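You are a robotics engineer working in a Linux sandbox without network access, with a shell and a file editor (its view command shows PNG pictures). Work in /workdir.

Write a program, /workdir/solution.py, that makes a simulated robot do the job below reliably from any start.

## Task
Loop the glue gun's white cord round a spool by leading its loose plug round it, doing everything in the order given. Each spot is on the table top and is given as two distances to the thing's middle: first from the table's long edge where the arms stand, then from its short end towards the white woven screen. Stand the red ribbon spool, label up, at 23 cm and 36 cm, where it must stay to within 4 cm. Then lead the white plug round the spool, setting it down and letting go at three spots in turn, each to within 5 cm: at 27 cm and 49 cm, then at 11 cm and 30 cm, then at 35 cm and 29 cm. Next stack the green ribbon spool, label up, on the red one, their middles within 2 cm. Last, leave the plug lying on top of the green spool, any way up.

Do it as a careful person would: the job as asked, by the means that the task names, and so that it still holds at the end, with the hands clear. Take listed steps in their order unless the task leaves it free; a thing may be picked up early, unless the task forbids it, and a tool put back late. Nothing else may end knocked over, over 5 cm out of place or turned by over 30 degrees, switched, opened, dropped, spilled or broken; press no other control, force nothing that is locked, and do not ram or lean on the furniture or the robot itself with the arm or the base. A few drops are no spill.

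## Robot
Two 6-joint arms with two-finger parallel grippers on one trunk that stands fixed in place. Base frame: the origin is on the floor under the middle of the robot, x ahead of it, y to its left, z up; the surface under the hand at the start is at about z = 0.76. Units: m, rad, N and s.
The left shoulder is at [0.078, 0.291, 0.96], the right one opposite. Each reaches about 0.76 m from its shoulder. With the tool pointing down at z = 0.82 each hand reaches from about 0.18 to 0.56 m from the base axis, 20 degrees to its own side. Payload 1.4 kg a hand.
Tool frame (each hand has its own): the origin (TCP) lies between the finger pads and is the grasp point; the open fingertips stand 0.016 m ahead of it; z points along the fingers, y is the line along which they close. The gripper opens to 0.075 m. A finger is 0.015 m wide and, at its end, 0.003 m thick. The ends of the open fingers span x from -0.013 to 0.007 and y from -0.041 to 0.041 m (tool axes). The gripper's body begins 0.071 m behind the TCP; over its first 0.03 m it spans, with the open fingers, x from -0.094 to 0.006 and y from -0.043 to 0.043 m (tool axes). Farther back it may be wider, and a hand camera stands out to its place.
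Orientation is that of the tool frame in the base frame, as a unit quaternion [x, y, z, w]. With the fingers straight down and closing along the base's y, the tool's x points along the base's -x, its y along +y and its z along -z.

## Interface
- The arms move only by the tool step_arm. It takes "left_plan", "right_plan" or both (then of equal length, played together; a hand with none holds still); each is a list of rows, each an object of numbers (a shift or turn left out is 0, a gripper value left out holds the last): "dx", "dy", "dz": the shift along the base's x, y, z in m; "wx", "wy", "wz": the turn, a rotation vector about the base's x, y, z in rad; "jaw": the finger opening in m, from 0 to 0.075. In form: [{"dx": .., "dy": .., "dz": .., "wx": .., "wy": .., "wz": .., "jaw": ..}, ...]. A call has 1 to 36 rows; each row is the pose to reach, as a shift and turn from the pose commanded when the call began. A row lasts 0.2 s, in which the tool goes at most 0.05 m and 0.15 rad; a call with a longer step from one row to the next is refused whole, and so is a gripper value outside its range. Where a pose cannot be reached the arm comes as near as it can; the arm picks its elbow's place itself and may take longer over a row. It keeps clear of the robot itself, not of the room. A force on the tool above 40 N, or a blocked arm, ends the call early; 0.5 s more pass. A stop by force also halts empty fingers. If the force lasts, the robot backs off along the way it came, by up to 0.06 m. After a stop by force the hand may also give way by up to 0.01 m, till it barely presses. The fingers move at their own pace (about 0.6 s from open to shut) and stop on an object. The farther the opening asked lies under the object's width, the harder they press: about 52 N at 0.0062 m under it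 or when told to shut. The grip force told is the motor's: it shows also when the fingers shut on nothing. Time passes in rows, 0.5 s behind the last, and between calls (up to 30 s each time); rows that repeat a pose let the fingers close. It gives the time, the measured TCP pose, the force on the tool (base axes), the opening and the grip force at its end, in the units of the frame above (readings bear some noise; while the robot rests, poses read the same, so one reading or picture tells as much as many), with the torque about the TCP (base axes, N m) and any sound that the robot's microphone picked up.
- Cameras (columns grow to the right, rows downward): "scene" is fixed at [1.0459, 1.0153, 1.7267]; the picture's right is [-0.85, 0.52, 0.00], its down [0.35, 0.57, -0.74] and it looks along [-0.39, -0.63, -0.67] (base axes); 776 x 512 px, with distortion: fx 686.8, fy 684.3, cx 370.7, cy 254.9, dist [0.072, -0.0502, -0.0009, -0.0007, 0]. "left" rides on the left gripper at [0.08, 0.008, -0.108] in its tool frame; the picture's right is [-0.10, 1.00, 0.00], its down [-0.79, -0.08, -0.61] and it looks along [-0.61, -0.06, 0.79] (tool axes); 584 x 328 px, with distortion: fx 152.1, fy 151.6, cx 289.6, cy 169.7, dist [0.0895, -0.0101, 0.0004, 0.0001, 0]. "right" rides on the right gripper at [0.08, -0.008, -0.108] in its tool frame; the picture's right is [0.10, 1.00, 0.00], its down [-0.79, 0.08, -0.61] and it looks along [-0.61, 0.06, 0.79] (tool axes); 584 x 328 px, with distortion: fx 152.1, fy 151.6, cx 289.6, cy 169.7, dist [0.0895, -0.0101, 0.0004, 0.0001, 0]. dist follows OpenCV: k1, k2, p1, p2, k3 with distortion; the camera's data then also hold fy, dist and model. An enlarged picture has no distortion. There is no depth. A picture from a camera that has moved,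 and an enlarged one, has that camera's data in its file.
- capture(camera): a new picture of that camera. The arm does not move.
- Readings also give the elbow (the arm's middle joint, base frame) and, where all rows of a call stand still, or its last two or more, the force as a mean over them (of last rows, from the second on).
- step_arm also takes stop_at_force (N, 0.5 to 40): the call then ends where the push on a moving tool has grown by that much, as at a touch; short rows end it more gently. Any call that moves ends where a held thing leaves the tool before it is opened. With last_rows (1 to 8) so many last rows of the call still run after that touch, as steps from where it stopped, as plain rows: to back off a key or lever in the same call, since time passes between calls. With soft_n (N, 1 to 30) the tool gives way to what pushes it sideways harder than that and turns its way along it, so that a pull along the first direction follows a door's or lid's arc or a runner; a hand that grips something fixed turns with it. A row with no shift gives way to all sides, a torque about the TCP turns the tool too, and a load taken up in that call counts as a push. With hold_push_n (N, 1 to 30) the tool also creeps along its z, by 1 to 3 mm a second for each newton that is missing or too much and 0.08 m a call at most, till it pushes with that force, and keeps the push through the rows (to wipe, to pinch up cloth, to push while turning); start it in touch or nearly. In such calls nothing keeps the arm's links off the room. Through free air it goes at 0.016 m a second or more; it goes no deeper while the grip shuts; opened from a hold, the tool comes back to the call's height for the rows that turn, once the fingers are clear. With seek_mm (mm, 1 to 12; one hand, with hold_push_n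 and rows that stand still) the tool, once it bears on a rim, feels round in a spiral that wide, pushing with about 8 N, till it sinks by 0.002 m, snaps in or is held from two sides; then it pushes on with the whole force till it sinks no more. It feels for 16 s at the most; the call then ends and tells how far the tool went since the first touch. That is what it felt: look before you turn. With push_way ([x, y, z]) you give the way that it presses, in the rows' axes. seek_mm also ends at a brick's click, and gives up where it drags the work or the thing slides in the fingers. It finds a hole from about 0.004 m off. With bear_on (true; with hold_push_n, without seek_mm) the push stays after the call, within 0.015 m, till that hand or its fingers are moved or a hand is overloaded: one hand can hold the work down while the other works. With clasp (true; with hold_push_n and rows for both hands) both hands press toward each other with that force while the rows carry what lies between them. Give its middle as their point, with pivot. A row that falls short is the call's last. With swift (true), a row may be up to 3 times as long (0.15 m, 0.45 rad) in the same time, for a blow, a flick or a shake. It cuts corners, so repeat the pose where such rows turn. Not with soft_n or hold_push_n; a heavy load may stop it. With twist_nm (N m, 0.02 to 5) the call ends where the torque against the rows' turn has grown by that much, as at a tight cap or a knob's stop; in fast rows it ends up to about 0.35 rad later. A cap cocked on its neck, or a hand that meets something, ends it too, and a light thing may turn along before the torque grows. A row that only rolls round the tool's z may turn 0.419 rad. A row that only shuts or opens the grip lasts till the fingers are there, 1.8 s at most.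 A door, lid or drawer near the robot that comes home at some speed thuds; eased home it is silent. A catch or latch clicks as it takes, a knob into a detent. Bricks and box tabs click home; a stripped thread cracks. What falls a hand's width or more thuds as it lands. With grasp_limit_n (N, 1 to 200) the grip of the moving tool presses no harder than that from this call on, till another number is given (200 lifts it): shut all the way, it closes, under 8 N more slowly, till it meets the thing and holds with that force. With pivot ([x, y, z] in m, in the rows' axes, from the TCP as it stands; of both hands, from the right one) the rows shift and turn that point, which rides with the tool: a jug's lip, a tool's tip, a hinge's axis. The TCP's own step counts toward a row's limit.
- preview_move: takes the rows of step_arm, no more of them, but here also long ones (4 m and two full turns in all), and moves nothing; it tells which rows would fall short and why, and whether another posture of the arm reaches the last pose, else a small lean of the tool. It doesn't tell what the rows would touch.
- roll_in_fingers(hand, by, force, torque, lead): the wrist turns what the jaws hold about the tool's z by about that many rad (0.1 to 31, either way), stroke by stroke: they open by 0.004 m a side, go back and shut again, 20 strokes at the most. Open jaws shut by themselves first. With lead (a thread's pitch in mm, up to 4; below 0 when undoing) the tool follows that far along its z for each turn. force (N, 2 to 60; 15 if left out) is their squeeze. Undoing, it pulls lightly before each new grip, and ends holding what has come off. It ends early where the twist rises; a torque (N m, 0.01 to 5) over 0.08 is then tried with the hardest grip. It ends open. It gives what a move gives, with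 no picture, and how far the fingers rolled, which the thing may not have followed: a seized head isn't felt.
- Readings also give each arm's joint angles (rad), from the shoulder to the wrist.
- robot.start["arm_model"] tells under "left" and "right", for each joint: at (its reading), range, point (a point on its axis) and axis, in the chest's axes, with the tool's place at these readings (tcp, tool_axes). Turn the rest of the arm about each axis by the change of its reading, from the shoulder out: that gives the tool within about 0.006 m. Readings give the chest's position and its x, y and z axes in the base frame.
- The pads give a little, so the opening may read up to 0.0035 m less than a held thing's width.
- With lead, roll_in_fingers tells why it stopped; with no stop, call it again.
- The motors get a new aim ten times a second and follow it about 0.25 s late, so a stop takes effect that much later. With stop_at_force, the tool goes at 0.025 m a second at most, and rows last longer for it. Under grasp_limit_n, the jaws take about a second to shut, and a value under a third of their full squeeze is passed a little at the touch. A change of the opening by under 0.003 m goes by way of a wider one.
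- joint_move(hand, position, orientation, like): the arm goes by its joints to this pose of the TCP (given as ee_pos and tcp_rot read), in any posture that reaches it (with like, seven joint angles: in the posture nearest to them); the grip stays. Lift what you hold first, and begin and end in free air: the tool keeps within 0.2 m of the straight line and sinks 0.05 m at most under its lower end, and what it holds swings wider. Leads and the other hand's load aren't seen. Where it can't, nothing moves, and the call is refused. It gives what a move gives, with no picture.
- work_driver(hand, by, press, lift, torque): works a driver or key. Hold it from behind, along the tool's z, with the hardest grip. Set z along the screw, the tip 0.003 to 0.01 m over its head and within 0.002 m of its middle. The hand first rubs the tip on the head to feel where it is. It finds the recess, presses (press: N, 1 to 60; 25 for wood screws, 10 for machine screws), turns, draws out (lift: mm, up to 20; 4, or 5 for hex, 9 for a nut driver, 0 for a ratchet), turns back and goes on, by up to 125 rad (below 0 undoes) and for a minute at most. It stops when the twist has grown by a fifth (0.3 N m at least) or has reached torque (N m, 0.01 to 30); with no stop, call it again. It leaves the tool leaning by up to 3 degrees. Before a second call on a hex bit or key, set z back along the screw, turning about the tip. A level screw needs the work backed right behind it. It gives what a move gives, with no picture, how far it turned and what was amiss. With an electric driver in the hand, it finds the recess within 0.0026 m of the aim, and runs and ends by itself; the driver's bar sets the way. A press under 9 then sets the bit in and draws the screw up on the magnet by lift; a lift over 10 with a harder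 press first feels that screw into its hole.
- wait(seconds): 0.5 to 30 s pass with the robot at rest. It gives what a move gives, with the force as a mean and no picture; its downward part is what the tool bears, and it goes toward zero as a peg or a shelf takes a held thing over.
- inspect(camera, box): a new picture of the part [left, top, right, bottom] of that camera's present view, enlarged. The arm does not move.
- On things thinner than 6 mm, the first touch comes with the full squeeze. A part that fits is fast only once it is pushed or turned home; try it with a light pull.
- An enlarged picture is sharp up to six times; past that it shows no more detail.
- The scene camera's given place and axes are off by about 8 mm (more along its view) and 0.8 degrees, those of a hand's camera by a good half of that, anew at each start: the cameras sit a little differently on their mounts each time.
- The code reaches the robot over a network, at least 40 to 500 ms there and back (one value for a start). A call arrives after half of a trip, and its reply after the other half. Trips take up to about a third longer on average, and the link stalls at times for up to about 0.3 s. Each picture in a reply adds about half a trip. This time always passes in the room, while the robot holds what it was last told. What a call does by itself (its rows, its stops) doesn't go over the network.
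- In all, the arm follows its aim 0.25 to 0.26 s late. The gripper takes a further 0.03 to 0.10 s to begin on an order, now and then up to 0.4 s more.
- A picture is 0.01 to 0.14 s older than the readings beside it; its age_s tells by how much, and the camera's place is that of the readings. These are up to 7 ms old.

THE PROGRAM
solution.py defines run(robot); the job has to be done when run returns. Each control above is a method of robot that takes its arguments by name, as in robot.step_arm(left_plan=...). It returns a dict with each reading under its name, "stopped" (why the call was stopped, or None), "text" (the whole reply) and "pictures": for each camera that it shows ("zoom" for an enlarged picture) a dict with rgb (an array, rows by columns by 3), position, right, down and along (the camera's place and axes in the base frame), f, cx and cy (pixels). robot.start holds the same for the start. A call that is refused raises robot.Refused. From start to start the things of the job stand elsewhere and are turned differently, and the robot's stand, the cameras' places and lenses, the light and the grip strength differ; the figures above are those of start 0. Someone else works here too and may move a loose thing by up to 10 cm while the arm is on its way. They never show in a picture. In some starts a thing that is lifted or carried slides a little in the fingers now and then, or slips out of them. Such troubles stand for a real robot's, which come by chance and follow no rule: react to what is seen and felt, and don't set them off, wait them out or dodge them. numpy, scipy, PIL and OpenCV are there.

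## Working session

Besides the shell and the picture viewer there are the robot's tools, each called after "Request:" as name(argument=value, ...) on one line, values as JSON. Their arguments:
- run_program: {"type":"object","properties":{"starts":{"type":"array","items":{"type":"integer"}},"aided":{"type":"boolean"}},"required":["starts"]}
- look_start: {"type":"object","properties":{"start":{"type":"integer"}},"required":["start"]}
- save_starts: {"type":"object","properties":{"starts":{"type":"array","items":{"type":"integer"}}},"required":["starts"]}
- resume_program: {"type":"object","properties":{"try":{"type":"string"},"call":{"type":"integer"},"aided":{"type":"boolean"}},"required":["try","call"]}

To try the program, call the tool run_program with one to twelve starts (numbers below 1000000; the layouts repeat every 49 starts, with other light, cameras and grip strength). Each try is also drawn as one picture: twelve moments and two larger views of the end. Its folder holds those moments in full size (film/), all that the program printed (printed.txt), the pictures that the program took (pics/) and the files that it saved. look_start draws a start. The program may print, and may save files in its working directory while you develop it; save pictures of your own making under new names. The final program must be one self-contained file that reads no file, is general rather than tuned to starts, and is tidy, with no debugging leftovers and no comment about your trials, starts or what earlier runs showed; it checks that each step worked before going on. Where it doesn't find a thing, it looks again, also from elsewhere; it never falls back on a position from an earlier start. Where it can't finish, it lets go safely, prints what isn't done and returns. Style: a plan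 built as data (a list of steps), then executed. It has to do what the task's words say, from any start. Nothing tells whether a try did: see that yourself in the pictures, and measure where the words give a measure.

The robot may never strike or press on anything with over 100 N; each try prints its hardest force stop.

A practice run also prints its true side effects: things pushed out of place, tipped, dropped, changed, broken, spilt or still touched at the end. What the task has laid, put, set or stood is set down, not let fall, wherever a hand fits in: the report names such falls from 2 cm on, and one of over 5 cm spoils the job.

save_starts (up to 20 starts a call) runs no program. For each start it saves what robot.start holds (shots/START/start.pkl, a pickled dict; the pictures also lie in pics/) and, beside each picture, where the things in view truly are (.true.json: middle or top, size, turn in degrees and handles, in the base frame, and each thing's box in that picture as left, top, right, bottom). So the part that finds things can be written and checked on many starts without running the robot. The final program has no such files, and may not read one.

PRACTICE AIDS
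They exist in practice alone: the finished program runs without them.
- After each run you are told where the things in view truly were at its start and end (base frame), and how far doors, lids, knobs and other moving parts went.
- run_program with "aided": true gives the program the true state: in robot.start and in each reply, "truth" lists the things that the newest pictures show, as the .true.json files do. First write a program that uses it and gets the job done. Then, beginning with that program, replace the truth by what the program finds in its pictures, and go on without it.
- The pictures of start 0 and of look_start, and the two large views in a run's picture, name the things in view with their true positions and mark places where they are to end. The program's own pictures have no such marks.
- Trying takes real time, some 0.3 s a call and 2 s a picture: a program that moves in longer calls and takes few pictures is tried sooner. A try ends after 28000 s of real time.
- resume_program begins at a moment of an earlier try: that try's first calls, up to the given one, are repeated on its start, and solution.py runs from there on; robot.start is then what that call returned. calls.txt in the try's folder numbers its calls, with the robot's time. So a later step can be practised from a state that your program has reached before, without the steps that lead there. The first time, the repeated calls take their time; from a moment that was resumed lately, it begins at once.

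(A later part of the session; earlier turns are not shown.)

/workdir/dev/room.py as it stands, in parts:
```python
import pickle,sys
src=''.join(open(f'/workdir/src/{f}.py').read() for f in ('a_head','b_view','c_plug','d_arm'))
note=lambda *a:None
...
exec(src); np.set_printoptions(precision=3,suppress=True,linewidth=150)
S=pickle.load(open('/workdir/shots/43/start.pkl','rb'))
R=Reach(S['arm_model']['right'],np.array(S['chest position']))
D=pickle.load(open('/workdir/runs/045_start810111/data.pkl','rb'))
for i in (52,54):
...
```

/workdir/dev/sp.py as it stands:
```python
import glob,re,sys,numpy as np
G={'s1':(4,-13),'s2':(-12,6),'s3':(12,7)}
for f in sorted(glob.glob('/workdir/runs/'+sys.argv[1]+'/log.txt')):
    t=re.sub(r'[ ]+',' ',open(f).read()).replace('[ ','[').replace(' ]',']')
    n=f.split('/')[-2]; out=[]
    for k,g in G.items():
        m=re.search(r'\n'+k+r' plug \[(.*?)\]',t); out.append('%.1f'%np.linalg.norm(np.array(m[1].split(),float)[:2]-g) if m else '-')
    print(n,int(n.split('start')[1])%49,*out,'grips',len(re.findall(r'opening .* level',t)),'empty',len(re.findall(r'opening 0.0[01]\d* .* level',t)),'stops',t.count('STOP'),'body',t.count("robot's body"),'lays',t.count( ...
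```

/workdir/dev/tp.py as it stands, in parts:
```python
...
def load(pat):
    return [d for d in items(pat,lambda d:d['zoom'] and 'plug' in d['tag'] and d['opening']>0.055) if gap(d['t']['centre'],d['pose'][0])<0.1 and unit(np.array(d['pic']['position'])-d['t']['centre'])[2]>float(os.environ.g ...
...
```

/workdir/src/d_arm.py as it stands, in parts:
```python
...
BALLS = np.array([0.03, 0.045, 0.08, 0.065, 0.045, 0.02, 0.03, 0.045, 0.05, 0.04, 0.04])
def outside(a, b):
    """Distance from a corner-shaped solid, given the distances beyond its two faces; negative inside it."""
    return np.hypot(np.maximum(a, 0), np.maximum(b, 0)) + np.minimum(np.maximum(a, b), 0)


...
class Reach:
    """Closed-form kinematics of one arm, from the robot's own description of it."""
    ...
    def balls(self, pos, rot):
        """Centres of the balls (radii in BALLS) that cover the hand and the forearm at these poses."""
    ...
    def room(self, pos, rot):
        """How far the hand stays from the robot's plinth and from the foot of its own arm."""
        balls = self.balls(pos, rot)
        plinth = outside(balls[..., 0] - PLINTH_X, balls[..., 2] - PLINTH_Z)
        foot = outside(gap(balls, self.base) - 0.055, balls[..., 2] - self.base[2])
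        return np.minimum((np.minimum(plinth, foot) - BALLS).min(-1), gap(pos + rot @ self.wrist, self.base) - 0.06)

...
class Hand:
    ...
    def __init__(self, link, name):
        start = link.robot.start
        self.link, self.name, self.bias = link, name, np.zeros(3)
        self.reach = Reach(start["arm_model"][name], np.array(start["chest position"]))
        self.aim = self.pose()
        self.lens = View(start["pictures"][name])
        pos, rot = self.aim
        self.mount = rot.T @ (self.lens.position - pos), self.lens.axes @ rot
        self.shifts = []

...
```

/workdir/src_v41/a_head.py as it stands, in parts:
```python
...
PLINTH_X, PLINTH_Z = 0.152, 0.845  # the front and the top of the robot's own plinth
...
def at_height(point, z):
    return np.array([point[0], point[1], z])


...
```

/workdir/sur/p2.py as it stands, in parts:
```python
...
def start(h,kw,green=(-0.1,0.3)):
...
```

Request:
run_program(starts=[820038,820041,820043,820045,820047,820048,820000,820002,820006,820008,820010,820009], aided=true)

```text
start 820038: the program ran to its end; ended at 712 s after 381 calls; force stops 0; side effects: none; picture: runs/050_start820038/film.png
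truly, at the start (base frame, m): ribbon spool middle [0.57, -0.011, 0.777], turned 100.0 degrees; craft table far end top [0.6, 0.28, 0.76], turned 0.0 degrees; glue gun plug middle [0.71, 0.029, 0.78], turned -123.0 degrees; craft table top [0.71, -0.45, 0.76], turned 0.0 degrees; ribbon spool middle [0.371, -0.102, 0.777], turned 173.0 degrees; small wooden block middle [0.3, -0.28, 0.765], turned 0.0 degrees; small wooden block middle [0.38, -0.28, 0.765], turned 0.0 degrees; small wooden block middle [0.46, -0.28, 0.765], turned 0.0 degrees; craft adhesive tube middle [0.57, -0.18, 0.771], turned 90.0 degrees; adhesive tube cap middle [0.632, -0.18, 0.779], turned 90.0 degrees; small wooden block middle [0.5, -0.36, 0.765], turned 0.0 degrees; wooden plaque middle [0.6, -0.28, 0.767], turned 0.0 degrees; candle holder middle [0.368, -0.456, 0.822], turned 0.0 degrees; round glass plate middle [0.37, -0.46, 0.762], turned 0.0 degrees
truly, at the end (base frame, m): ribbon spool middle [0.485, 0.126, 0.777], turned 110.0 degrees; craft table far end top [0.6, 0.28, 0.76], turned 0.0 degrees; glue gun plug middle [0.482, 0.128, 0.847], turned -117.0 degrees; craft table top [0.71, -0.45, 0.76], turned 0.0 degrees; ribbon spool middle [0.485, 0.125, 0.811], turned -163.0 degrees; candle holder middle [0.368, -0.456, 0.822], turned 0.0 degrees; round glass plate middle [0.37, -0.46, 0.762], turned 0.0 degrees; small wooden block middle [0.3, -0.28, 0.765], turned 0.0 degrees; small wooden block middle [0.38, -0.28, 0.765], turned 0.0 degrees; small wooden block middle [0.46, -0.28, 0.765], turned 0.0 degrees; small wooden block middle [0.5, -0.36, 0.765], turned 0.0 degrees; wooden slat middle [0.287, -0.77, 0.773], turned 90.0 degrees; wooden slat middle [0.336, -0.77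, 0.773], turned 90.0 degrees; wooden slat middle [0.387, -0.77, 0.773], turned 90.0 degrees; square base board middle [0.595, -0.42, 0.766], turned 0.0 degrees
truly, parts that move: glue gun trigger turns from 0 (shut) to 20 (open) degrees: -0 at the start, -0 to -0 on the way, -0 at the end; glue gun stand turns from 0 (shut) to 120 (open) degrees: -0 at the start, -0 to -0 on the way, -0 at the end; loaded glue stick slides from 0 (shut) to 134 (open) mm: 0 at the start, 0 to 0 on the way, 0 at the end

start 820041: the program ran to its end; ended at 778 s after 411 calls; force stops 0; side effects: none; picture: runs/050_start820041/film.png
truly, at the start (base frame, m): ribbon spool middle [0.551, -0.029, 0.777], turned 155.0 degrees; craft table far end top [0.55, 0.28, 0.76], turned 0.0 degrees; glue gun plug middle [0.648, 0.004, 0.78], turned -36.0 degrees; craft table top [0.66, -0.45, 0.76], turned 0.0 degrees; ribbon spool middle [0.371, -0.059, 0.777], turned 78.0 degrees; small wooden block middle [0.33, -0.28, 0.765], turned 0.0 degrees; small wooden block middle [0.25, -0.28, 0.765], turned 0.0 degrees; small wooden block middle [0.41, -0.28, 0.765], turned 0.0 degrees; craft adhesive tube middle [0.52, -0.18, 0.771], turned 90.0 degrees; adhesive tube cap middle [0.582, -0.18, 0.779], turned 90.0 degrees; small wooden block middle [0.45, -0.36, 0.765], turned 0.0 degrees; wooden plaque middle [0.55, -0.28, 0.767], turned 0.0 degrees; candle holder middle [0.318, -0.456, 0.822], turned 0.0 degrees; round glass plate middle [0.32, -0.46, 0.762], turned 0.0 degrees; square base board middle [0.545, -0.42, 0.766], turned 0.0 degrees; wooden slat middle [0.723, -0.08, 0.773], turned 90.0 degrees
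truly, at the end (base frame, m): ribbon spool middle [0.426, 0.125, 0.777], turned 175.0 degrees; craft table far end top [0.55, 0.28, 0.76], turned 0.0 degrees; glue gun plug middle [0.422, 0.115, 0.846], turned -40.0 degrees; craft table top [0.66, -0.45, 0.76], turned 0.0 degrees; ribbon spool middle [0.428, 0.123, 0.811], turned 103.0 degrees; candle holder middle [0.318, -0.456, 0.822], turned 0.0 degrees; round glass plate middle [0.32, -0.46, 0.762], turned 0.0 degrees; small wooden block middle [0.25, -0.28, 0.765], turned 0.0 degrees; small wooden block middle [0.33, -0.28, 0.765], turned 0.0 degrees; small wooden block middle [0.45, -0.36, 0.765], turned 0.0 degrees; small wooden block middle [0.41, -0.28, 0.765], turned 0.0 degrees; wooden slat middle [0.237, -0.77, 0.773], turned 90.0 degrees; square base board middle [0.545, -0.42, 0.766], turned 0.0 degrees; wooden slat middle [0.286, -0.77, 0.773], turned 90.0 degrees; wooden slat middle [0.337, -0.77, 0.773], turned 90.0 degrees; paint brush middle [0.562, -0.55, 0.767], turned -17.0 degrees
truly, parts that move: loaded glue stick slides from 0 (shut) to 134 (open) mm: 0 at the start, 0 to 0 on the way, 0 at the end; glue gun stand turns from 0 (shut) to 120 (open) degrees: -0 at the start, -0 to -0 on the way, -0 at the end; glue gun trigger turns from 0 (shut) to 20 (open) degrees: -0 at the start, -0 to -0 on the way, -0 at the end; glue gun switch slides from 0 (shut) to 9 (open) mm: 9 at the start, 9 to 9 on the way, 9 at the end

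start 820043: the program ran to its end; ended at 583 s after 373 calls; force stops 0; side effects: none; picture: runs/050_start820043/film.png
truly, at the start (base frame, m): ribbon spool middle [0.515, -0.092, 0.777], turned 104.0 degrees; craft table far end top [0.6, 0.23, 0.76], turned 0.0 degrees; glue gun plug middle [0.663, -0.013, 0.78], turned 166.0 degrees; craft table top [0.71, -0.5, 0.76], turned 0.0 degrees; ribbon spool middle [0.408, -0.154, 0.777], turned -139.0 degrees; candle holder middle [0.368, -0.506, 0.822], turned 0.0 degrees; round glass plate middle [0.37, -0.51, 0.762], turned 0.0 degrees; small wooden block middle [0.3, -0.33, 0.765], turned 0.0 degrees; small wooden block middle [0.38, -0.33, 0.765], turned 0.0 degrees; small wooden block middle [0.5, -0.41, 0.765], turned 0.0 degrees; small wooden block middle [0.46, -0.33, 0.765], turned 0.0 degrees; square base board middle [0.595, -0.47, 0.766], turned 0.0 degrees; wooden slat middle [0.336, -0.82, 0.773], turned 90.0 degrees; wooden slat middle [0.287, -0.82, 0.773], turned 90.0 degrees; wooden slat middle [0.387, -0.82, 0.773], turned 90.0 degrees; paint brush middle [0.612, -0.6, 0.767], turned -17.0 degrees
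truly, at the end (base frame, m): ribbon spool middle [0.482, 0.094, 0.777], turned 121.0 degrees; craft table far end top [0.6, 0.23, 0.76], turned 0.0 degrees; glue gun plug middle [0.477, 0.095, 0.844], turned 165.0 degrees; craft table top [0.71, -0.5, 0.76], turned 0.0 degrees; ribbon spool middle [0.485, 0.096, 0.811], turned -108.0 degrees; candle holder middle [0.368, -0.506, 0.822], turned 0.0 degrees; small wooden block middle [0.3, -0.33, 0.765], turned 0.0 degrees; round glass plate middle [0.37, -0.51, 0.762], turned 0.0 degrees; small wooden block middle [0.38, -0.33, 0.765], turned 0.0 degrees; small wooden block middle [0.46, -0.33, 0.765], turned 0.0 degrees; small wooden block middle [0.5, -0.41, 0.765], turned 0.0 degrees; front screen wing middle [0.044, 0.812, 0.847], turned to 0.0 degrees (shut 0.0, open 80.0); wooden slat middle [0.287, -0.82, 0.773], turned 90.0 degrees; square base board middle [0.595, -0.47, 0.766], turned 0.0 degrees
truly, parts that move: front screen wing turns from 0 (shut) to 80 (open) degrees: 0 at the start, 0 to 0 on the way, 0 at the end; glue gun stand turns from 0 (shut) to 120 (open) degrees: -0 at the start, -0 to -0 on the way, -0 at the end; loaded glue stick slides from 0 (shut) to 134 (open) mm: 0 at the start, 0 to 0 on the way, 0 at the end; glue gun trigger turns from 0 (shut) to 20 (open) degrees: -0 at the start, -0 to -0 on the way, -0 at the end

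start 820045: the program ran to its end; ended at 595 s after 381 calls; force stops 0; side effects: none; picture: runs/050_start820045/film.png
truly, at the start (base frame, m): ribbon spool middle [0.505, 0.011, 0.777], turned -92.0 degrees; craft table far end top [0.55, 0.28, 0.76], turned 0.0 degrees; glue gun plug middle [0.664, 0.049, 0.78], turned -5.0 degrees; craft table top [0.66, -0.45, 0.76], turned 0.0 degrees; ribbon spool middle [0.279, -0.043, 0.777], turned 35.0 degrees; small wooden block middle [0.33, -0.28, 0.765], turned 0.0 degrees; craft adhesive tube middle [0.52, -0.18, 0.771], turned 90.0 degrees; small wooden block middle [0.25, -0.28, 0.765], turned 0.0 degrees; small wooden block middle [0.41, -0.28, 0.765], turned 0.0 degrees; adhesive tube cap middle [0.582, -0.18, 0.779], turned 90.0 degrees; wooden plaque middle [0.55, -0.28, 0.767], turned 0.0 degrees; small wooden block middle [0.45, -0.36, 0.765], turned 0.0 degrees; candle holder middle [0.318, -0.456, 0.822], turned 0.0 degrees; round glass plate middle [0.32, -0.46, 0.762], turned 0.0 degrees; wooden slat middle [0.723, -0.08, 0.773], turned 90.0 degrees; square base board middle [0.545, -0.42, 0.766], turned 0.0 degrees
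truly, at the end (base frame, m): ribbon spool middle [0.426, 0.127, 0.777], turned -83.0 degrees; craft table far end top [0.55, 0.28, 0.76], turned 0.0 degrees; glue gun plug middle [0.424, 0.123, 0.846], turned -31.0 degrees; craft table top [0.66, -0.45, 0.76], turned 0.0 degrees; ribbon spool middle [0.426, 0.127, 0.811], turned 69.0 degrees; candle holder middle [0.318, -0.456, 0.822], turned 0.0 degrees; round glass plate middle [0.32, -0.46, 0.762], turned 0.0 degrees; small wooden block middle [0.25, -0.28, 0.765], turned 0.0 degrees; small wooden block middle [0.33, -0.28, 0.765], turned 0.0 degrees; small wooden block middle [0.45, -0.36, 0.765], turned 0.0 degrees; small wooden block middle [0.41, -0.28, 0.765], turned 0.0 degrees; wooden slat middle [0.237, -0.77, 0.773], turned 90.0 degrees; wooden slat middle [0.286, -0.77, 0.773], turned 90.0 degrees; square base board middle [0.545, -0.42, 0.766], turned 0.0 degrees; wooden slat middle [0.337, -0.77, 0.773], turned 90.0 degrees; paint brush middle [0.562, -0.55, 0.767], turned -17.0 degrees
truly, parts that move: glue gun stand turns from 0 (shut) to 120 (open) degrees: -0 at the start, -0 to -0 on the way, -0 at the end; glue gun trigger turns from 0 (shut) to 20 (open) degrees: -0 at the start, -0 to -0 on the way, -0 at the end; loaded glue stick slides from 0 (shut) to 134 (open) mm: 0 at the start, 0 to 0 on the way, 0 at the end; glue gun switch slides from 0 (shut) to 9 (open) mm: 9 at the start, 9 to 9 on the way, 9 at the end

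start 820047: the program ran to its end; ended at 646 s after 381 calls; force stops 0; side effects: none; picture: runs/050_start820047/film.png
truly, at the start (base frame, m): ribbon spool middle [0.427, -0.145, 0.777], turned 130.0 degrees; craft table far end top [0.5, 0.18, 0.76], turned 0.0 degrees; glue gun plug middle [0.61, -0.101, 0.78], turned 14.0 degrees; craft table top [0.61, -0.55, 0.76], turned 0.0 degrees; ribbon spool middle [0.239, -0.192, 0.777], turned -72.0 degrees; craft adhesive tube middle [0.47, -0.28, 0.771], turned 90.0 degrees; small wooden block middle [0.36, -0.38, 0.765], turned 0.0 degrees; small wooden block middle [0.28, -0.38, 0.765], turned 0.0 degrees; adhesive tube cap middle [0.532, -0.28, 0.779], turned 90.0 degrees; small wooden block middle [0.2, -0.38, 0.765], turned 0.0 degrees; wooden plaque middle [0.5, -0.38, 0.767], turned 0.0 degrees; small wooden block middle [0.4, -0.46, 0.765], turned 0.0 degrees; candle holder middle [0.268, -0.556, 0.822], turned 0.0 degrees; wooden slat middle [0.673, -0.18, 0.773], turned 90.0 degrees; square base board middle [0.495, -0.52, 0.766], turned 0.0 degrees; round glass plate middle [0.27, -0.56, 0.762], turned 0.0 degrees
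truly, at the end (base frame, m): ribbon spool middle [0.375, 0.051, 0.777], turned 154.0 degrees; craft table far end top [0.5, 0.18, 0.76], turned 0.0 degrees; glue gun plug middle [0.373, 0.059, 0.843], turned -23.0 degrees; craft table top [0.61, -0.55, 0.76], turned 0.0 degrees; ribbon spool middle [0.379, 0.045, 0.811], turned -41.0 degrees; candle holder middle [0.268, -0.556, 0.822], turned 0.0 degrees; small wooden block middle [0.2, -0.38, 0.765], turned 0.0 degrees; small wooden block middle [0.28, -0.38, 0.765], turned 0.0 degrees; round glass plate middle [0.27, -0.56, 0.762], turned 0.0 degrees; small wooden block middle [0.36, -0.38, 0.765], turned 0.0 degrees; small wooden block middle [0.4, -0.46, 0.765], turned 0.0 degrees; square base board middle [0.495, -0.52, 0.766], turned 0.0 degrees; wooden plaque middle [0.5, -0.38, 0.767], turned 0.0 degrees; craft adhesive tube middle [0.47, -0.28, 0.771], turned 90.0 degrees; adhesive tube cap middle [0.532, -0.28, 0.779], turned 90.0 degrees; paint brush middle [0.512, -0.65, 0.767], turned -17.0 degrees
truly, parts that move: front screen wing turns from 0 (shut) to 80 (open) degrees: 0 at the start, 0 to 0 on the way, 0 at the end; loaded glue stick slides from 0 (shut) to 134 (open) mm: 0 at the start, 0 to 0 on the way, 0 at the end; glue gun stand turns from 0 (shut) to 120 (open) degrees: -0 at the start, -0 to -0 on the way, -0 at the end; glue gun trigger turns from 0 (shut) to 20 (open) degrees: -0 at the start, -0 to -0 on the way, -0 at the end

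start 820048: the program ran to its end; ended at 631 s after 381 calls; force stops 0; side effects: none; picture: runs/050_start820048/film.png
truly, at the start (base frame, m): ribbon spool middle [0.513, -0.041, 0.777], turned -51.0 degrees; craft table far end top [0.6, 0.23, 0.76], turned 0.0 degrees; glue gun plug middle [0.679, -0.016, 0.78], turned 24.0 degrees; craft table top [0.71, -0.5, 0.76], turned 0.0 degrees; ribbon spool middle [0.401, -0.076, 0.777], turned -118.0 degrees; small wooden block middle [0.3, -0.33, 0.765], turned 0.0 degrees; small wooden block middle [0.38, -0.33, 0.765], turned 0.0 degrees; small wooden block middle [0.46, -0.33, 0.765], turned 0.0 degrees; craft adhesive tube middle [0.57, -0.23, 0.771], turned 90.0 degrees; adhesive tube cap middle [0.632, -0.23, 0.779], turned 90.0 degrees; small wooden block middle [0.5, -0.41, 0.765], turned 0.0 degrees; wooden plaque middle [0.6, -0.33, 0.767], turned 0.0 degrees; candle holder middle [0.368, -0.506, 0.822], turned 0.0 degrees
truly, at the end (base frame, m): ribbon spool middle [0.48, 0.106, 0.777], turned -38.0 degrees; craft table far end top [0.6, 0.23, 0.76], turned 0.0 degrees; glue gun plug middle [0.48, 0.113, 0.843], turned 5.0 degrees; craft table top [0.71, -0.5, 0.76], turned 0.0 degrees; ribbon spool middle [0.486, 0.104, 0.811], turned -96.0 degrees; candle holder middle [0.368, -0.506, 0.822], turned 0.0 degrees; small wooden block middle [0.3, -0.33, 0.765], turned 0.0 degrees; round glass plate middle [0.37, -0.51, 0.762], turned 0.0 degrees; small wooden block middle [0.38, -0.33, 0.765], turned 0.0 degrees; small wooden block middle [0.46, -0.33, 0.765], turned 0.0 degrees; small wooden block middle [0.5, -0.41, 0.765], turned 0.0 degrees; front screen wing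 middle [0.044, 0.812, 0.847], turned to 0.0 degrees (shut 0.0, open 80.0); wooden slat middle [0.287, -0.82, 0.773], turned 90.0 degrees; square base board middle [0.595, -0.47, 0.766], turned 0.0 degrees; wooden slat middle [0.336, -0.82, 0.773], turned 90.0 degrees
truly, parts that move: front screen wing turns from 0 (shut) to 80 (open) degrees: 0 at the start, 0 to 0 on the way, 0 at the end; glue gun stand turns from 0 (shut) to 120 (open) degrees: -0 at the start, -0 to -0 on the way, -0 at the end; glue gun trigger turns from 0 (shut) to 20 (open) degrees: -0 at the start, -0 to -0 on the way, -0 at the end; loaded glue stick slides from 0 (shut) to 134 (open) mm: 0 at the start, 0 to 0 on the way, 0 at the end; glue gun switch slides from 0 (shut) to 9 (open) mm: 9 at the start, 9 to 9 on the way, 9 at the end

start 820000: the program ran to its end; ended at 718 s after 409 calls; force stops 0; side effects: none; picture: runs/050_start820000/film.png
truly, at the start (base frame, m): ribbon spool middle [0.518, -0.003, 0.777], turned 0.0 degrees; craft table far end top [0.6, 0.28, 0.76], turned 0.0 degrees; glue gun plug middle [0.624, 0.032, 0.78], turned 19.0 degrees; craft table top [0.71, -0.45, 0.76], turned 0.0 degrees; ribbon spool middle [0.404, -0.16, 0.777], turned 166.0 degrees; small wooden block middle [0.3, -0.28, 0.765], turned 0.0 degrees; small wooden block middle [0.38, -0.28, 0.765], turned 0.0 degrees; small wooden block middle [0.46, -0.28, 0.765], turned 0.0 degrees; craft adhesive tube middle [0.57, -0.18, 0.771], turned 90.0 degrees; small wooden block middle [0.5, -0.36, 0.765], turned 0.0 degrees; candle holder middle [0.368, -0.456, 0.822], turned 0.0 degrees; adhesive tube cap middle [0.632, -0.18, 0.779], turned 90.0 degrees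; wooden plaque middle [0.6, -0.28, 0.767], turned 0.0 degrees; round glass plate middle [0.37, -0.46, 0.762], turned 0.0 degrees
truly, at the end (base frame, m): ribbon spool middle [0.481, 0.125, 0.777], turned 11.0 degrees; craft table far end top [0.6, 0.28, 0.76], turned 0.0 degrees; glue gun plug middle [0.482, 0.128, 0.845], turned 1.0 degrees; craft table top [0.71, -0.45, 0.76], turned 0.0 degrees; ribbon spool middle [0.484, 0.126, 0.811], turned -159.0 degrees; candle holder middle [0.368, -0.456, 0.822], turned 0.0 degrees; round glass plate middle [0.37, -0.46, 0.762], turned 0.0 degrees; small wooden block middle [0.3, -0.28, 0.765], turned 0.0 degrees; small wooden block middle [0.38, -0.28, 0.765], turned 0.0 degrees; small wooden block middle [0.46, -0.28, 0.765], turned 0.0 degrees; small wooden block middle [0.5, -0.36, 0.765], turned 0.0 degrees; wooden slat middle [0.287, -0.77, 0.773], turned 90.0 degrees; wooden slat middle [0.336, -0.77, 0.773], turned 90.0 degrees; wooden slat middle [0.387, -0.77, 0.773], turned 90.0 degrees; square base board middle [0.595, -0.42, 0.766], turned 0.0 degrees
truly, parts that move: glue gun stand turns from 0 (shut) to 120 (open) degrees: -0 at the start, -0 to -0 on the way, -0 at the end; loaded glue stick slides from 0 (shut) to 134 (open) mm: 0 at the start, 0 to 0 on the way, 0 at the end; glue gun trigger turns from 0 (shut) to 20 (open) degrees: -0 at the start, -0 to -0 on the way, -0 at the end

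start 820002: the program ran to its end; ended at 588 s after 378 calls; force stops 0; side effects: none; picture: runs/050_start820002/film.png
truly, at the start (base frame, m): ribbon spool middle [0.537, -0.046, 0.777], turned -162.0 degrees; craft table far end top [0.6, 0.23, 0.76], turned 0.0 degrees; glue gun plug middle [0.658, -0.016, 0.78], turned -17.0 degrees; craft table top [0.71, -0.5, 0.76], turned 0.0 degrees; ribbon spool middle [0.432, -0.113, 0.777], turned 11.0 degrees; small wooden block middle [0.3, -0.33, 0.765], turned 0.0 degrees; small wooden block middle [0.38, -0.33, 0.765], turned 0.0 degrees; small wooden block middle [0.46, -0.33, 0.765], turned 0.0 degrees; craft adhesive tube middle [0.57, -0.23, 0.771], turned 90.0 degrees; adhesive tube cap middle [0.632, -0.23, 0.779], turned 90.0 degrees; small wooden block middle [0.5, -0.41, 0.765], turned 0.0 degrees; wooden plaque middle [0.6, -0.33, 0.767], turned 0.0 degrees; candle holder middle [0.368, -0.506, 0.822], turned 0.0 degrees
truly, at the end (base frame, m): ribbon spool middle [0.483, 0.078, 0.777], turned -148.0 degrees; craft table far end top [0.6, 0.23, 0.76], turned 0.0 degrees; glue gun plug middle [0.478, 0.079, 0.845], turned -45.0 degrees; craft table top [0.71, -0.5, 0.76], turned 0.0 degrees; ribbon spool middle [0.486, 0.079, 0.811], turned 37.0 degrees; candle holder middle [0.368, -0.506, 0.822], turned 0.0 degrees; small wooden block middle [0.3, -0.33, 0.765], turned 0.0 degrees; round glass plate middle [0.37, -0.51, 0.762], turned 0.0 degrees; small wooden block middle [0.38, -0.33, 0.765], turned 0.0 degrees; small wooden block middle [0.46, -0.33, 0.765], turned 0.0 degrees; small wooden block middle [0.5, -0.41, 0.765], turned 0.0 degrees; front screen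 wing middle [0.044, 0.812, 0.847], turned to 0.0 degrees (shut 0.0, open 80.0); wooden slat middle [0.287, -0.82, 0.773], turned 90.0 degrees; square base board middle [0.595, -0.47, 0.766], turned 0.0 degrees; wooden slat middle [0.336, -0.82, 0.773], turned 90.0 degrees
truly, parts that move: front screen wing turns from 0 (shut) to 80 (open) degrees: 0 at the start, 0 to 0 on the way, 0 at the end; loaded glue stick slides from 0 (shut) to 134 (open) mm: 0 at the start, 0 to 0 on the way, 0 at the end; glue gun stand turns from 0 (shut) to 120 (open) degrees: -0 at the start, -0 to -0 on the way, -0 at the end; glue gun trigger turns from 0 (shut) to 20 (open) degrees: -0 at the start, -0 to -0 on the way, -0 at the end

start 820006: the program ran to its end; ended at 671 s after 377 calls; force stops 0; side effects: none; picture: runs/050_start820006/film.png
truly, at the start (base frame, m): ribbon spool middle [0.547, -0.127, 0.777], turned -85.0 degrees; craft table far end top [0.55, 0.18, 0.76], turned 0.0 degrees; glue gun plug middle [0.654, -0.1, 0.78], turned -28.0 degrees; craft table top [0.66, -0.55, 0.76], turned 0.0 degrees; ribbon spool middle [0.343, -0.239, 0.777], turned -42.0 degrees; small wooden block middle [0.25, -0.38, 0.765], turned 0.0 degrees; small wooden block middle [0.33, -0.38, 0.765], turned 0.0 degrees; small wooden block middle [0.41, -0.38, 0.765], turned 0.0 degrees; craft adhesive tube middle [0.52, -0.28, 0.771], turned 90.0 degrees; adhesive tube cap middle [0.582, -0.28, 0.779], turned 90.0 degrees; small wooden block middle [0.45, -0.46, 0.765], turned 0.0 degrees; wooden plaque middle [0.55, -0.38, 0.767], turned 0.0 degrees; candle holder middle [0.318, -0.556, 0.822], turned 0.0 degrees
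truly, at the end (base frame, m): ribbon spool middle [0.421, 0.048, 0.777], turned -61.0 degrees; craft table far end top [0.55, 0.18, 0.76], turned 0.0 degrees; glue gun plug middle [0.409, 0.03, 0.846], turned -38.0 degrees; craft table top [0.66, -0.55, 0.76], turned 0.0 degrees; ribbon spool middle [0.42, 0.044, 0.811], turned 7.0 degrees; candle holder middle [0.318, -0.556, 0.822], turned 0.0 degrees; small wooden block middle [0.25, -0.38, 0.765], turned 0.0 degrees; small wooden block middle [0.33, -0.38, 0.765], turned 0.0 degrees; round glass plate middle [0.32, -0.56, 0.762], turned 0.0 degrees; small wooden block middle [0.41, -0.38, 0.765], turned 0.0 degrees; small wooden block middle [0.45, -0.46, 0.765], turned 0.0 degrees; square base board middle [0.545, -0.52, 0.766], turned 0.0 degrees; front screen wing middle [-0.006, 0.762, 0.847], turned to 0.0 degrees (shut 0.0, open 80.0); wooden plaque middle [0.55, -0.38, 0.767], turned 0.0 degrees; craft adhesive tube middle [0.52, -0.28, 0.771], turned 90.0 degrees
truly, parts that move: front screen wing turns from 0 (shut) to 80 (open) degrees: 0 at the start, 0 to 0 on the way, 0 at the end; glue gun stand turns from 0 (shut) to 120 (open) degrees: -0 at the start, -0 to -0 on the way, -0 at the end; glue gun trigger turns from 0 (shut) to 20 (open) degrees: -0 at the start, -0 to -0 on the way, -0 at the end; loaded glue stick slides from 0 (shut) to 134 (open) mm: 0 at the start, 0 to 0 on the way, 0 at the end; glue gun switch slides from 0 (shut) to 9 (open) mm: 9 at the start, 9 to 9 on the way, 9 at the end

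start 820008: the program ran to its end; ended at 678 s after 414 calls; force stops 0; side effects: none; picture: runs/050_start820008/film.png
truly, at the start (base frame, m): ribbon spool middle [0.449, -0.081, 0.777], turned -37.0 degrees; craft table far end top [0.5, 0.28, 0.76], turned 0.0 degrees; glue gun plug middle [0.52, 0.027, 0.78], turned 172.0 degrees; craft table top [0.61, -0.45, 0.76], turned 0.0 degrees; ribbon spool middle [0.27, -0.102, 0.777], turned -60.0 degrees; candle holder middle [0.268, -0.456, 0.822], turned 0.0 degrees; round glass plate middle [0.27, -0.46, 0.762], turned 0.0 degrees; small wooden block middle [0.4, -0.36, 0.765], turned 0.0 degrees; small wooden block middle [0.28, -0.28, 0.765], turned 0.0 degrees; small wooden block middle [0.2, -0.28, 0.765], turned 0.0 degrees; small wooden block middle [0.36, -0.28, 0.765], turned 0.0 degrees; square base board middle [0.495, -0.42, 0.766], turned 0.0 degrees; paint brush middle [0.512, -0.55, 0.767], turned -17.0 degrees; wooden plaque middle [0.5, -0.28, 0.767], turned 0.0 degrees; stir stick middle [0.488, -0.628, 0.761], turned 14.0 degrees; craft adhesive tube middle [0.47, -0.18, 0.771], turned 90.0 degrees
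truly, at the end (base frame, m): ribbon spool middle [0.384, 0.127, 0.777], turned -12.0 degrees; craft table far end top [0.5, 0.28, 0.76], turned 0.0 degrees; glue gun plug middle [0.383, 0.131, 0.845], turned 170.0 degrees; craft table top [0.61, -0.45, 0.76], turned 0.0 degrees; ribbon spool middle [0.385, 0.125, 0.811], turned -38.0 degrees; candle holder middle [0.268, -0.456, 0.822], turned 0.0 degrees; round glass plate middle [0.27, -0.46, 0.762], turned 0.0 degrees; small wooden block middle [0.2, -0.28, 0.765], turned 0.0 degrees; small wooden block middle [0.28, -0.28, 0.765], turned 0.0 degrees; small wooden block middle [0.4, -0.36, 0.765], turned 0.0 degrees; small wooden block middle [0.36, -0.28, 0.765], turned 0.0 degrees; square base board middle [0.495, -0.42, 0.766], turned 0.0 degrees; paint brush middle [0.512, -0.55, 0.767], turned -17.0 degrees; wooden plaque middle [0.5, -0.28, 0.767], turned 0.0 degrees; wooden slat middle [0.236, -0.77, 0.773], turned 90.0 degrees; stir stick middle [0.488, -0.628, 0.761], turned 14.0 degrees
truly, parts that move: loaded glue stick slides from 0 (shut) to 134 (open) mm: 0 at the start, 0 to 0 on the way, 0 at the end; glue gun stand turns from 0 (shut) to 120 (open) degrees: -0 at the start, -0 to -0 on the way, -0 at the end

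start 820010: the program ran to its end; ended at 619 s after 369 calls; force stops 0; side effects: none; picture: runs/050_start820010/film.png
truly, at the start (base frame, m): ribbon spool middle [0.459, -0.05, 0.777], turned 108.0 degrees; craft table far end top [0.55, 0.23, 0.76], turned 0.0 degrees; glue gun plug middle [0.633, -0.018, 0.78], turned 123.0 degrees; craft table top [0.66, -0.5, 0.76], turned 0.0 degrees; ribbon spool middle [0.32, -0.228, 0.777], turned 25.0 degrees; small wooden block middle [0.25, -0.33, 0.765], turned 0.0 degrees; small wooden block middle [0.33, -0.33, 0.765], turned 0.0 degrees; small wooden block middle [0.41, -0.33, 0.765], turned 0.0 degrees; craft adhesive tube middle [0.52, -0.23, 0.771], turned 90.0 degrees; adhesive tube cap middle [0.582, -0.23, 0.779], turned 90.0 degrees; small wooden block middle [0.45, -0.41, 0.765], turned 0.0 degrees; candle holder middle [0.318, -0.506, 0.822], turned 0.0 degrees
truly, at the end (base frame, m): ribbon spool middle [0.428, 0.088, 0.777], turned 124.0 degrees; craft table far end top [0.55, 0.23, 0.76], turned 0.0 degrees; glue gun plug middle [0.409, 0.082, 0.845], turned 129.0 degrees; craft table top [0.66, -0.5, 0.76], turned 0.0 degrees; ribbon spool middle [0.43, 0.087, 0.811], turned 66.0 degrees; candle holder middle [0.318, -0.506, 0.822], turned 0.0 degrees; round glass plate middle [0.32, -0.51, 0.762], turned 0.0 degrees; small wooden block middle [0.25, -0.33, 0.765], turned 0.0 degrees; small wooden block middle [0.33, -0.33, 0.765], turned 0.0 degrees; small wooden block middle [0.41, -0.33, 0.765], turned 0.0 degrees; small wooden block middle [0.45, -0.41, 0.765], turned 0.0 degrees; square base board middle [0.545, -0.47, 0.766], turned 0.0 degrees; wooden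 plaque middle [0.55, -0.33, 0.767], turned 0.0 degrees; wooden slat middle [0.237, -0.82, 0.773], turned 90.0 degrees; craft adhesive tube middle [0.52, -0.23, 0.771], turned 90.0 degrees; wooden slat middle [0.286, -0.82, 0.773], turned 90.0 degrees
truly, parts that move: front screen wing turns from 0 (shut) to 80 (open) degrees: 0 at the start, 0 to 0 on the way, 0 at the end; glue gun stand turns from 0 (shut) to 120 (open) degrees: -0 at the start, -0 to -0 on the way, -0 at the end; glue gun trigger turns from 0 (shut) to 20 (open) degrees: -0 at the start, -0 to -0 on the way, -0 at the end; loaded glue stick slides from 0 (shut) to 134 (open) mm: 0 at the start, 0 to 0 on the way, 0 at the end; glue gun switch slides from 0 (shut) to 9 (open) mm: 9 at the start, 9 to 9 on the way, 9 at the end

start 820009: the program ran to its end; ended at 668 s after 395 calls; force stops 0; side effects: none; picture: runs/050_start820009/film.png
truly, at the start (base frame, m): ribbon spool middle [0.513, -0.094, 0.777], turned 46.0 degrees; craft table far end top [0.55, 0.23, 0.76], turned 0.0 degrees; glue gun plug middle [0.675, -0.026, 0.78], turned -41.0 degrees; craft table top [0.66, -0.5, 0.76], turned 0.0 degrees; ribbon spool middle [0.292, -0.176, 0.777], turned -105.0 degrees; small wooden block middle [0.33, -0.33, 0.765], turned 0.0 degrees; small wooden block middle [0.41, -0.33, 0.765], turned 0.0 degrees; small wooden block middle [0.25, -0.33, 0.765], turned 0.0 degrees; craft adhesive tube middle [0.52, -0.23, 0.771], turned 90.0 degrees; small wooden block middle [0.45, -0.41, 0.765], turned 0.0 degrees; adhesive tube cap middle [0.582, -0.23, 0.779], turned 90.0 degrees; wooden plaque middle [0.55, -0.33, 0.767], turned 0.0 degrees; candle holder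 middle [0.318, -0.506, 0.822], turned 0.0 degrees; round glass plate middle [0.32, -0.51, 0.762], turned 0.0 degrees; square base board middle [0.545, -0.47, 0.766], turned 0.0 degrees; wooden slat middle [0.723, -0.13, 0.773], turned 90.0 degrees
truly, at the end (base frame, m): ribbon spool middle [0.423, 0.108, 0.777], turned 68.0 degrees; craft table far end top [0.55, 0.23, 0.76], turned 0.0 degrees; glue gun plug middle [0.438, 0.105, 0.849], turned -20.0 degrees; craft table top [0.66, -0.5, 0.76], turned 0.0 degrees; ribbon spool middle [0.427, 0.108, 0.811], turned -72.0 degrees; candle holder middle [0.318, -0.506, 0.822], turned 0.0 degrees; round glass plate middle [0.32, -0.51, 0.762], turned 0.0 degrees; small wooden block middle [0.25, -0.33, 0.765], turned 0.0 degrees; small wooden block middle [0.33, -0.33, 0.765], turned 0.0 degrees; small wooden block middle [0.41, -0.33, 0.765], turned 0.0 degrees; small wooden block middle [0.45, -0.41, 0.765], turned 0.0 degrees; square base board middle [0.545, -0.47, 0.766], turned 0.0 degrees; wooden plaque middle [0.55, -0.33, 0.767], turned 0.0 degrees; wooden slat middle [0.237, -0.82, 0.773], turned 90.0 degrees; wooden slat middle [0.286, -0.82, 0.773], turned 90.0 degrees; craft adhesive tube middle [0.52, -0.23, 0.771], turned 90.0 degrees
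truly, parts that move: glue gun stand turns from 0 (shut) to 120 (open) degrees: -0 at the start, -0 to -0 on the way, -0 at the end; glue gun trigger turns from 0 (shut) to 20 (open) degrees: -0 at the start, -0 to -0 on the way, -0 at the end; loaded glue stick slides from 0 (shut) to 134 (open) mm: 0 at the start, 0 to 0 on the way, 0 at the end
```

```bash
cd /workdir; rm -rf src_v42; cp -r src src_v42; python3 dev/sp.py '050*'; grep -n -B2 -A2 "robot's body" runs/049_start820020/log.txt | cut -c1-150 | head -60; grep -n -B2 -A3 STOP runs/049_start820022/log.txt | cut -c1-200
```

```text
050_start820000 34 2.7 0.3 0.9 grips 4 empty 0 stops 0 body 0 lays 1
050_start820002 36 2.2 1.4 1.6 grips 4 empty 0 stops 0 body 0 lays 1
050_start820006 40 0.6 2.5 1.4 grips 4 empty 0 stops 0 body 0 lays 1
050_start820008 42 1.8 1.4 1.4 grips 4 empty 0 stops 0 body 1 lays 1
050_start820009 43 2.7 1.9 0.4 grips 6 empty 1 stops 0 body 0 lays 1
050_start820010 44 1.5 1.0 1.2 grips 4 empty 0 stops 0 body 0 lays 1
050_start820038 23 2.3 0.7 2.2 grips 4 empty 0 stops 0 body 0 lays 1
050_start820041 26 0.8 2.6 1.6 grips 4 empty 0 stops 0 body 0 lays 1
050_start820043 28 1.6 0.5 0.7 grips 4 empty 0 stops 0 body 0 lays 1
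050_start820045 30 2.7 1.3 1.4 grips 4 empty 0 stops 0 body 0 lays 1
050_start820047 32 1.3 2.3 0.2 grips 4 empty 0 stops 0 body 1 lays 1
050_start820048 33 1.8 0.2 0.7 grips 5 empty 0 stops 0 body 0 lays 1
98-   WAY 4 r [-12.4   6.9   5.2] off [ 0.  -0.3 -0.6] 1 0.0295
99-   INHAND over [ 0.6 -0.5  1. ] -178.0 17 0.0295 i 50
100:   TEXT right hand s the arm can: row 1 (row 1: the arm would meet the robot's body; short by 0.004 m and 0.0 rad)
101:   TEXT right hand s the arm can: row 1 (row 1: the arm would meet the robot's body; short by 0.004 m and 0.0 rad)
102:   TEXT right hand s the arm can: row 1 (row 1: the arm would meet the robot's body; short by 0.004 m and 0.0 rad)
103:   TEXT right hand s the arm can: row 1 (row 1: the arm would meet the robot's body; short by 0.003 m and 0.0 rad)
104:   TEXT right hand s the arm can: row 1 (row 1: the arm would meet the robot's body; short by 0.004 m and 0.0 rad)
105:   TEXT right hand s the arm can: row 1 (row 1: the arm would meet the robot's body; short by 0.004 m and 0.0 rad)
106:   TEXT right hand s the arm can: row 1 (row 1: the arm would meet the robot's body; short by 0.004 m and 0.0 rad)
107:   TEXT right hand s the arm can: row 1 (row 1: the arm would meet the robot's body; short by 0.004 m and 0.0 rad)
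108:   TEXT right hand s the arm can: row 1 (row 1: the arm would meet the robot's body; short by 0.004 m and 0.0 rad)
109:   TEXT right hand s the arm can: row 1 (row 1: the arm would meet the robot's body; short by 0.004 m and 0.0 rad)
110:   TEXT right hand s the arm can: row 1 (row 1: the arm would meet the robot's body; short by 0.005 m and 0.0 rad)
111:   TEXT right hand s the arm can: row 1 (row 1: the arm would meet the robot's body; short by 0.004 m and 0.0 rad)
112:   TEXT right hand s the arm can: row 1 (row 1: the arm would meet the robot's body; short by 0.004 m and 0.0 rad)
113:   TEXT right hand s the arm can: row 1 (row 1: the arm would meet the robot's body; short by 0.004 m and 0.0 rad)
114:   TEXT right hand s the arm can: row 1 (row 1: the arm would meet the robot's body; short by 0.004 m and 0.0 rad)
115:   TEXT right hand s the arm can: row 1 (row 1: the arm would meet the robot's body; short by 0.004 m and 0.0 rad)
116:   TEXT right hand s the arm can: row 1 (row 1: the arm would meet the robot's body; short by 0.004 m and 0.0 rad)
117:   TEXT right hand s the arm can: row 1 (row 1: the arm would meet the robot's body; short by 0.004 m and 0.0 rad)
118:   TEXT right hand s the arm can: row 1 (row 1: the arm would meet the robot's body; short by 0.004 m and 0.0 rad)
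119-  down 0.0043 -0.0055 r 0.4795 [ 9.9  6.1  3.5  0.8  0.1  0.2  0.   0.1  0.1  0.3  0.   0.1  0.1  0.   0.1  0.1  0.1  0.  -0.2  0.1  0.   0.1]
120-   HELD [-12.3   6.7   3.2] 0.029
128-  at [ 0.0029  0.0006 -0.0003] [0.0021 0.0001 0.    ]
129-  opening 0.0689
130:   STOP step_arm stopped in row 8 (left hand): the held thing left the tool; the commanded pose is now the measured one
131-   spool green l None 0.56 err i 63 call 295
132-   spool green l None 0.56 err i 63 call 295
133-   spool green l [ 3.7 21.2  1.8] 1.36 err [ 0.6  0.3 -1.6] i 65 call 297
```

```bash
cd /workdir; cat > dev/room2.py <<'E'
import pickle,sys,glob,re
src=''.join(open(f'/workdir/src/{f}.py').read() for f in ('a_head','b_view','c_plug','d_arm'))
note=lambda *a:None
exec(src); np.set_printoptions(precision=3,suppress=True,linewidth=170)
S=pickle.load(open('/workdir/shots/43/start.pkl','rb'))
for f in sorted(glob.glob('/workdir/runs/04[1-9]*/log.txt')+glob.glob('/workdir/runs/05*/log.txt')):
    t=open(f).read(); L=t.split('STEP lead the plug to the second')
    if len(L)<2: continue
    L=L[1].split('STEP')[0]
    m=re.search(r'INHAND over .* i (\d+)\n(.*?)HELD \[(.*?)\](.*?)FIND',L,re.S)
    m=re.search(r'INHAND over [^\n]* i (\d+)\n(.*?)HELD \[(.*?)\](.*?)FIND',L,re.S)
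    if not m: continue
    D=pickle.load(open(f.replace('log.txt','data.pkl'),'rb')); d=D[int(m[1])]
    pos,rot=d['pose']; R=Reach(S['arm_model'][d['cam']],np.array(S['chest position']))
    pos=at_height(pos,0.76+float(m[3].split()[2])/100); b=R.balls(pos,rot)
    rm=R.room(pos,rot)
    if rm<0.035 or 'body' in m[2]+m[4]: print(f.split('/')[-2],d['cam'][0],pos,'cam',b[6],'room %.3f'%rm,np.argmin(outside(b[:,0]-PLINTH_X,b[:,2]-PLINTH_Z)-BALLS),'bias',d['bias'][:2],m[2].count('body'),m[4].count('body'))
E
python3 dev/room2.py
```

```text
041_start800017 r [0.293 0.174 0.792] cam [0.192 0.106 0.848] room 0.010 6 bias [-0.002  0.015] 0 0
041_start800066 r [0.293 0.175 0.8  ] cam [0.186 0.116 0.856] room 0.006 6 bias [-0.002  0.016] 0 1
042_start800017 r [0.293 0.174 0.792] cam [0.185 0.116 0.848] room 0.003 6 bias [-0.002  0.015] 6 1
042_start800066 r [0.293 0.176 0.789] cam [0.186 0.119 0.845] room 0.004 6 bias [-0.002  0.016] 1 1
042_start800115 r [0.294 0.177 0.792] cam [0.188 0.116 0.847] room 0.006 6 bias [-0.002  0.015] 0 0
042_start800164 r [0.294 0.176 0.794] cam [0.186 0.118 0.85 ] room 0.005 6 bias [-0.002  0.016] 0 1
043_start800015 r [0.348 0.191 0.786] cam [0.219 0.158 0.804] room 0.037 6 bias [ 0.001 -0.002] 0 1
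043_start800019 r [0.299 0.206 0.793] cam [0.199 0.121 0.825] room 0.017 6 bias [0.    0.009] 0 0
043_start800115 r [0.293 0.174 0.791] cam [0.188 0.112 0.847] room 0.007 6 bias [-0.002  0.015] 0 0
043_start800164 r [0.295 0.176 0.79 ] cam [0.19  0.114 0.846] room 0.008 6 bias [-0.002  0.016] 0 0
044_start800017 r [0.293 0.175 0.794] cam [0.186 0.116 0.85 ] room 0.004 6 bias [-0.002  0.015] 0 1
044_start800019 r [0.299 0.207 0.799] cam [0.199 0.123 0.83 ] room 0.017 6 bias [0.001 0.009] 0 0
044_start800029 l [0.306 0.205 0.805] cam [0.2   0.25  0.873] room 0.025 6 bias [0.001 0.002] 0 0
044_start800033 r [0.257 0.085 0.786] cam [0.167 0.095 0.885] room 0.013 6 bias [ 0.005 -0.004] 0 0
044_start800041 r [0.253 0.171 0.795] cam [0.179 0.083 0.865] room 0.004 6 bias [-0.002  0.012] 0 0
044_start800066 r [0.293 0.176 0.793] cam [0.19  0.108 0.848] room 0.008 6 bias [-0.002  0.016] 0 0
044_start800068 r [0.301 0.206 0.79 ] cam [0.2   0.123 0.821] room 0.018 6 bias [0.001 0.008] 0 1
045_start800115 r [0.294 0.176 0.786] cam [0.189 0.114 0.841] room 0.007 6 bias [-0.002  0.016] 0 1
045_start810013 r [0.294 0.176 0.791] cam [0.19  0.11  0.847] room 0.008 6 bias [-0.002  0.015] 0 0
045_start810060 l [0.346 0.197 0.772] cam [0.213 0.195 0.791] room 0.031 6 bias [-0.002  0.002] 0 1
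045_start810062 r [0.293 0.174 0.794] cam [0.194 0.103 0.85 ] room 0.012 6 bias [-0.002  0.015] 0 0
045_start810111 r [0.293 0.176 0.791] cam [0.187 0.116 0.847] room 0.005 6 bias [-0.002  0.017] 0 2
046_start800017 r [0.294 0.173 0.793] cam [0.197 0.1   0.849] room 0.015 6 bias [-0.001  0.014] 0 0
046_start800033 r [0.258 0.083 0.792] cam [0.167 0.086 0.891] room 0.018 6 bias [ 0.005 -0.005] 0 0
046_start800066 r [0.294 0.175 0.798] cam [0.197 0.1   0.853] room 0.016 6 bias [-0.002  0.016] 0 0
046_start800164 r [0.295 0.175 0.786] cam [0.198 0.101 0.842] room 0.016 6 bias [-0.002  0.016] 0 0
046_start810013 r [0.294 0.174 0.805] cam [0.201 0.095 0.861] room 0.022 6 bias [-0.002  0.015] 0 0
046_start810062 r [0.294 0.174 0.795] cam [0.197 0.1   0.85 ] room 0.015 6 bias [-0.002  0.015] 0 0
046_start810111 r [0.292 0.176 0.789] cam [0.192 0.106 0.845] room 0.010 6 bias [-0.002  0.016] 0 0
049_start820020 r [0.303 0.116 0.792] cam [0.187 0.114 0.86 ] room 0.009 6 bias [-0.003  0.007] 19 0
049_start820022 r [0.293 0.218 0.797] cam [0.203 0.123 0.827] room 0.021 6 bias [-0.003  0.011] 0 0
049_start820023 r [0.304 0.2   0.782] cam [0.202 0.124 0.826] room 0.020 6 bias [-0.001 -0.006] 0 0
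049_start820024 r [0.264 0.09  0.79 ] cam [0.298 0.006 0.889] room 0.013 2 bias [ 0.002 -0.002] 0 0
049_start820034 l [0.301 0.152 0.786] cam [0.204 0.228 0.842] room 0.022 6 bias [-0.002 -0.003] 0 0
049_start820036 r [0.298 0.154 0.788] cam [0.188 0.116 0.855] room 0.008 6 bias [0.004 0.004] 0 0
050_start820008 l [0.262 0.186 0.786] cam [0.31  0.283 0.866] room 0.018 2 bias [ 0.002 -0.017] 0 0
050_start820009 r [0.294 0.172 0.794] cam [0.196 0.099 0.851] room 0.015 6 bias [-0.002  0.015] 0 0
050_start820010 r [0.3   0.149 0.806] cam [0.199 0.089 0.872] room 0.024 6 bias [0.004 0.005] 0 0
050_start820041 r [0.293 0.209 0.793] cam [0.195 0.128 0.837] room 0.013 6 bias [-0.001  0.013] 0 0
```

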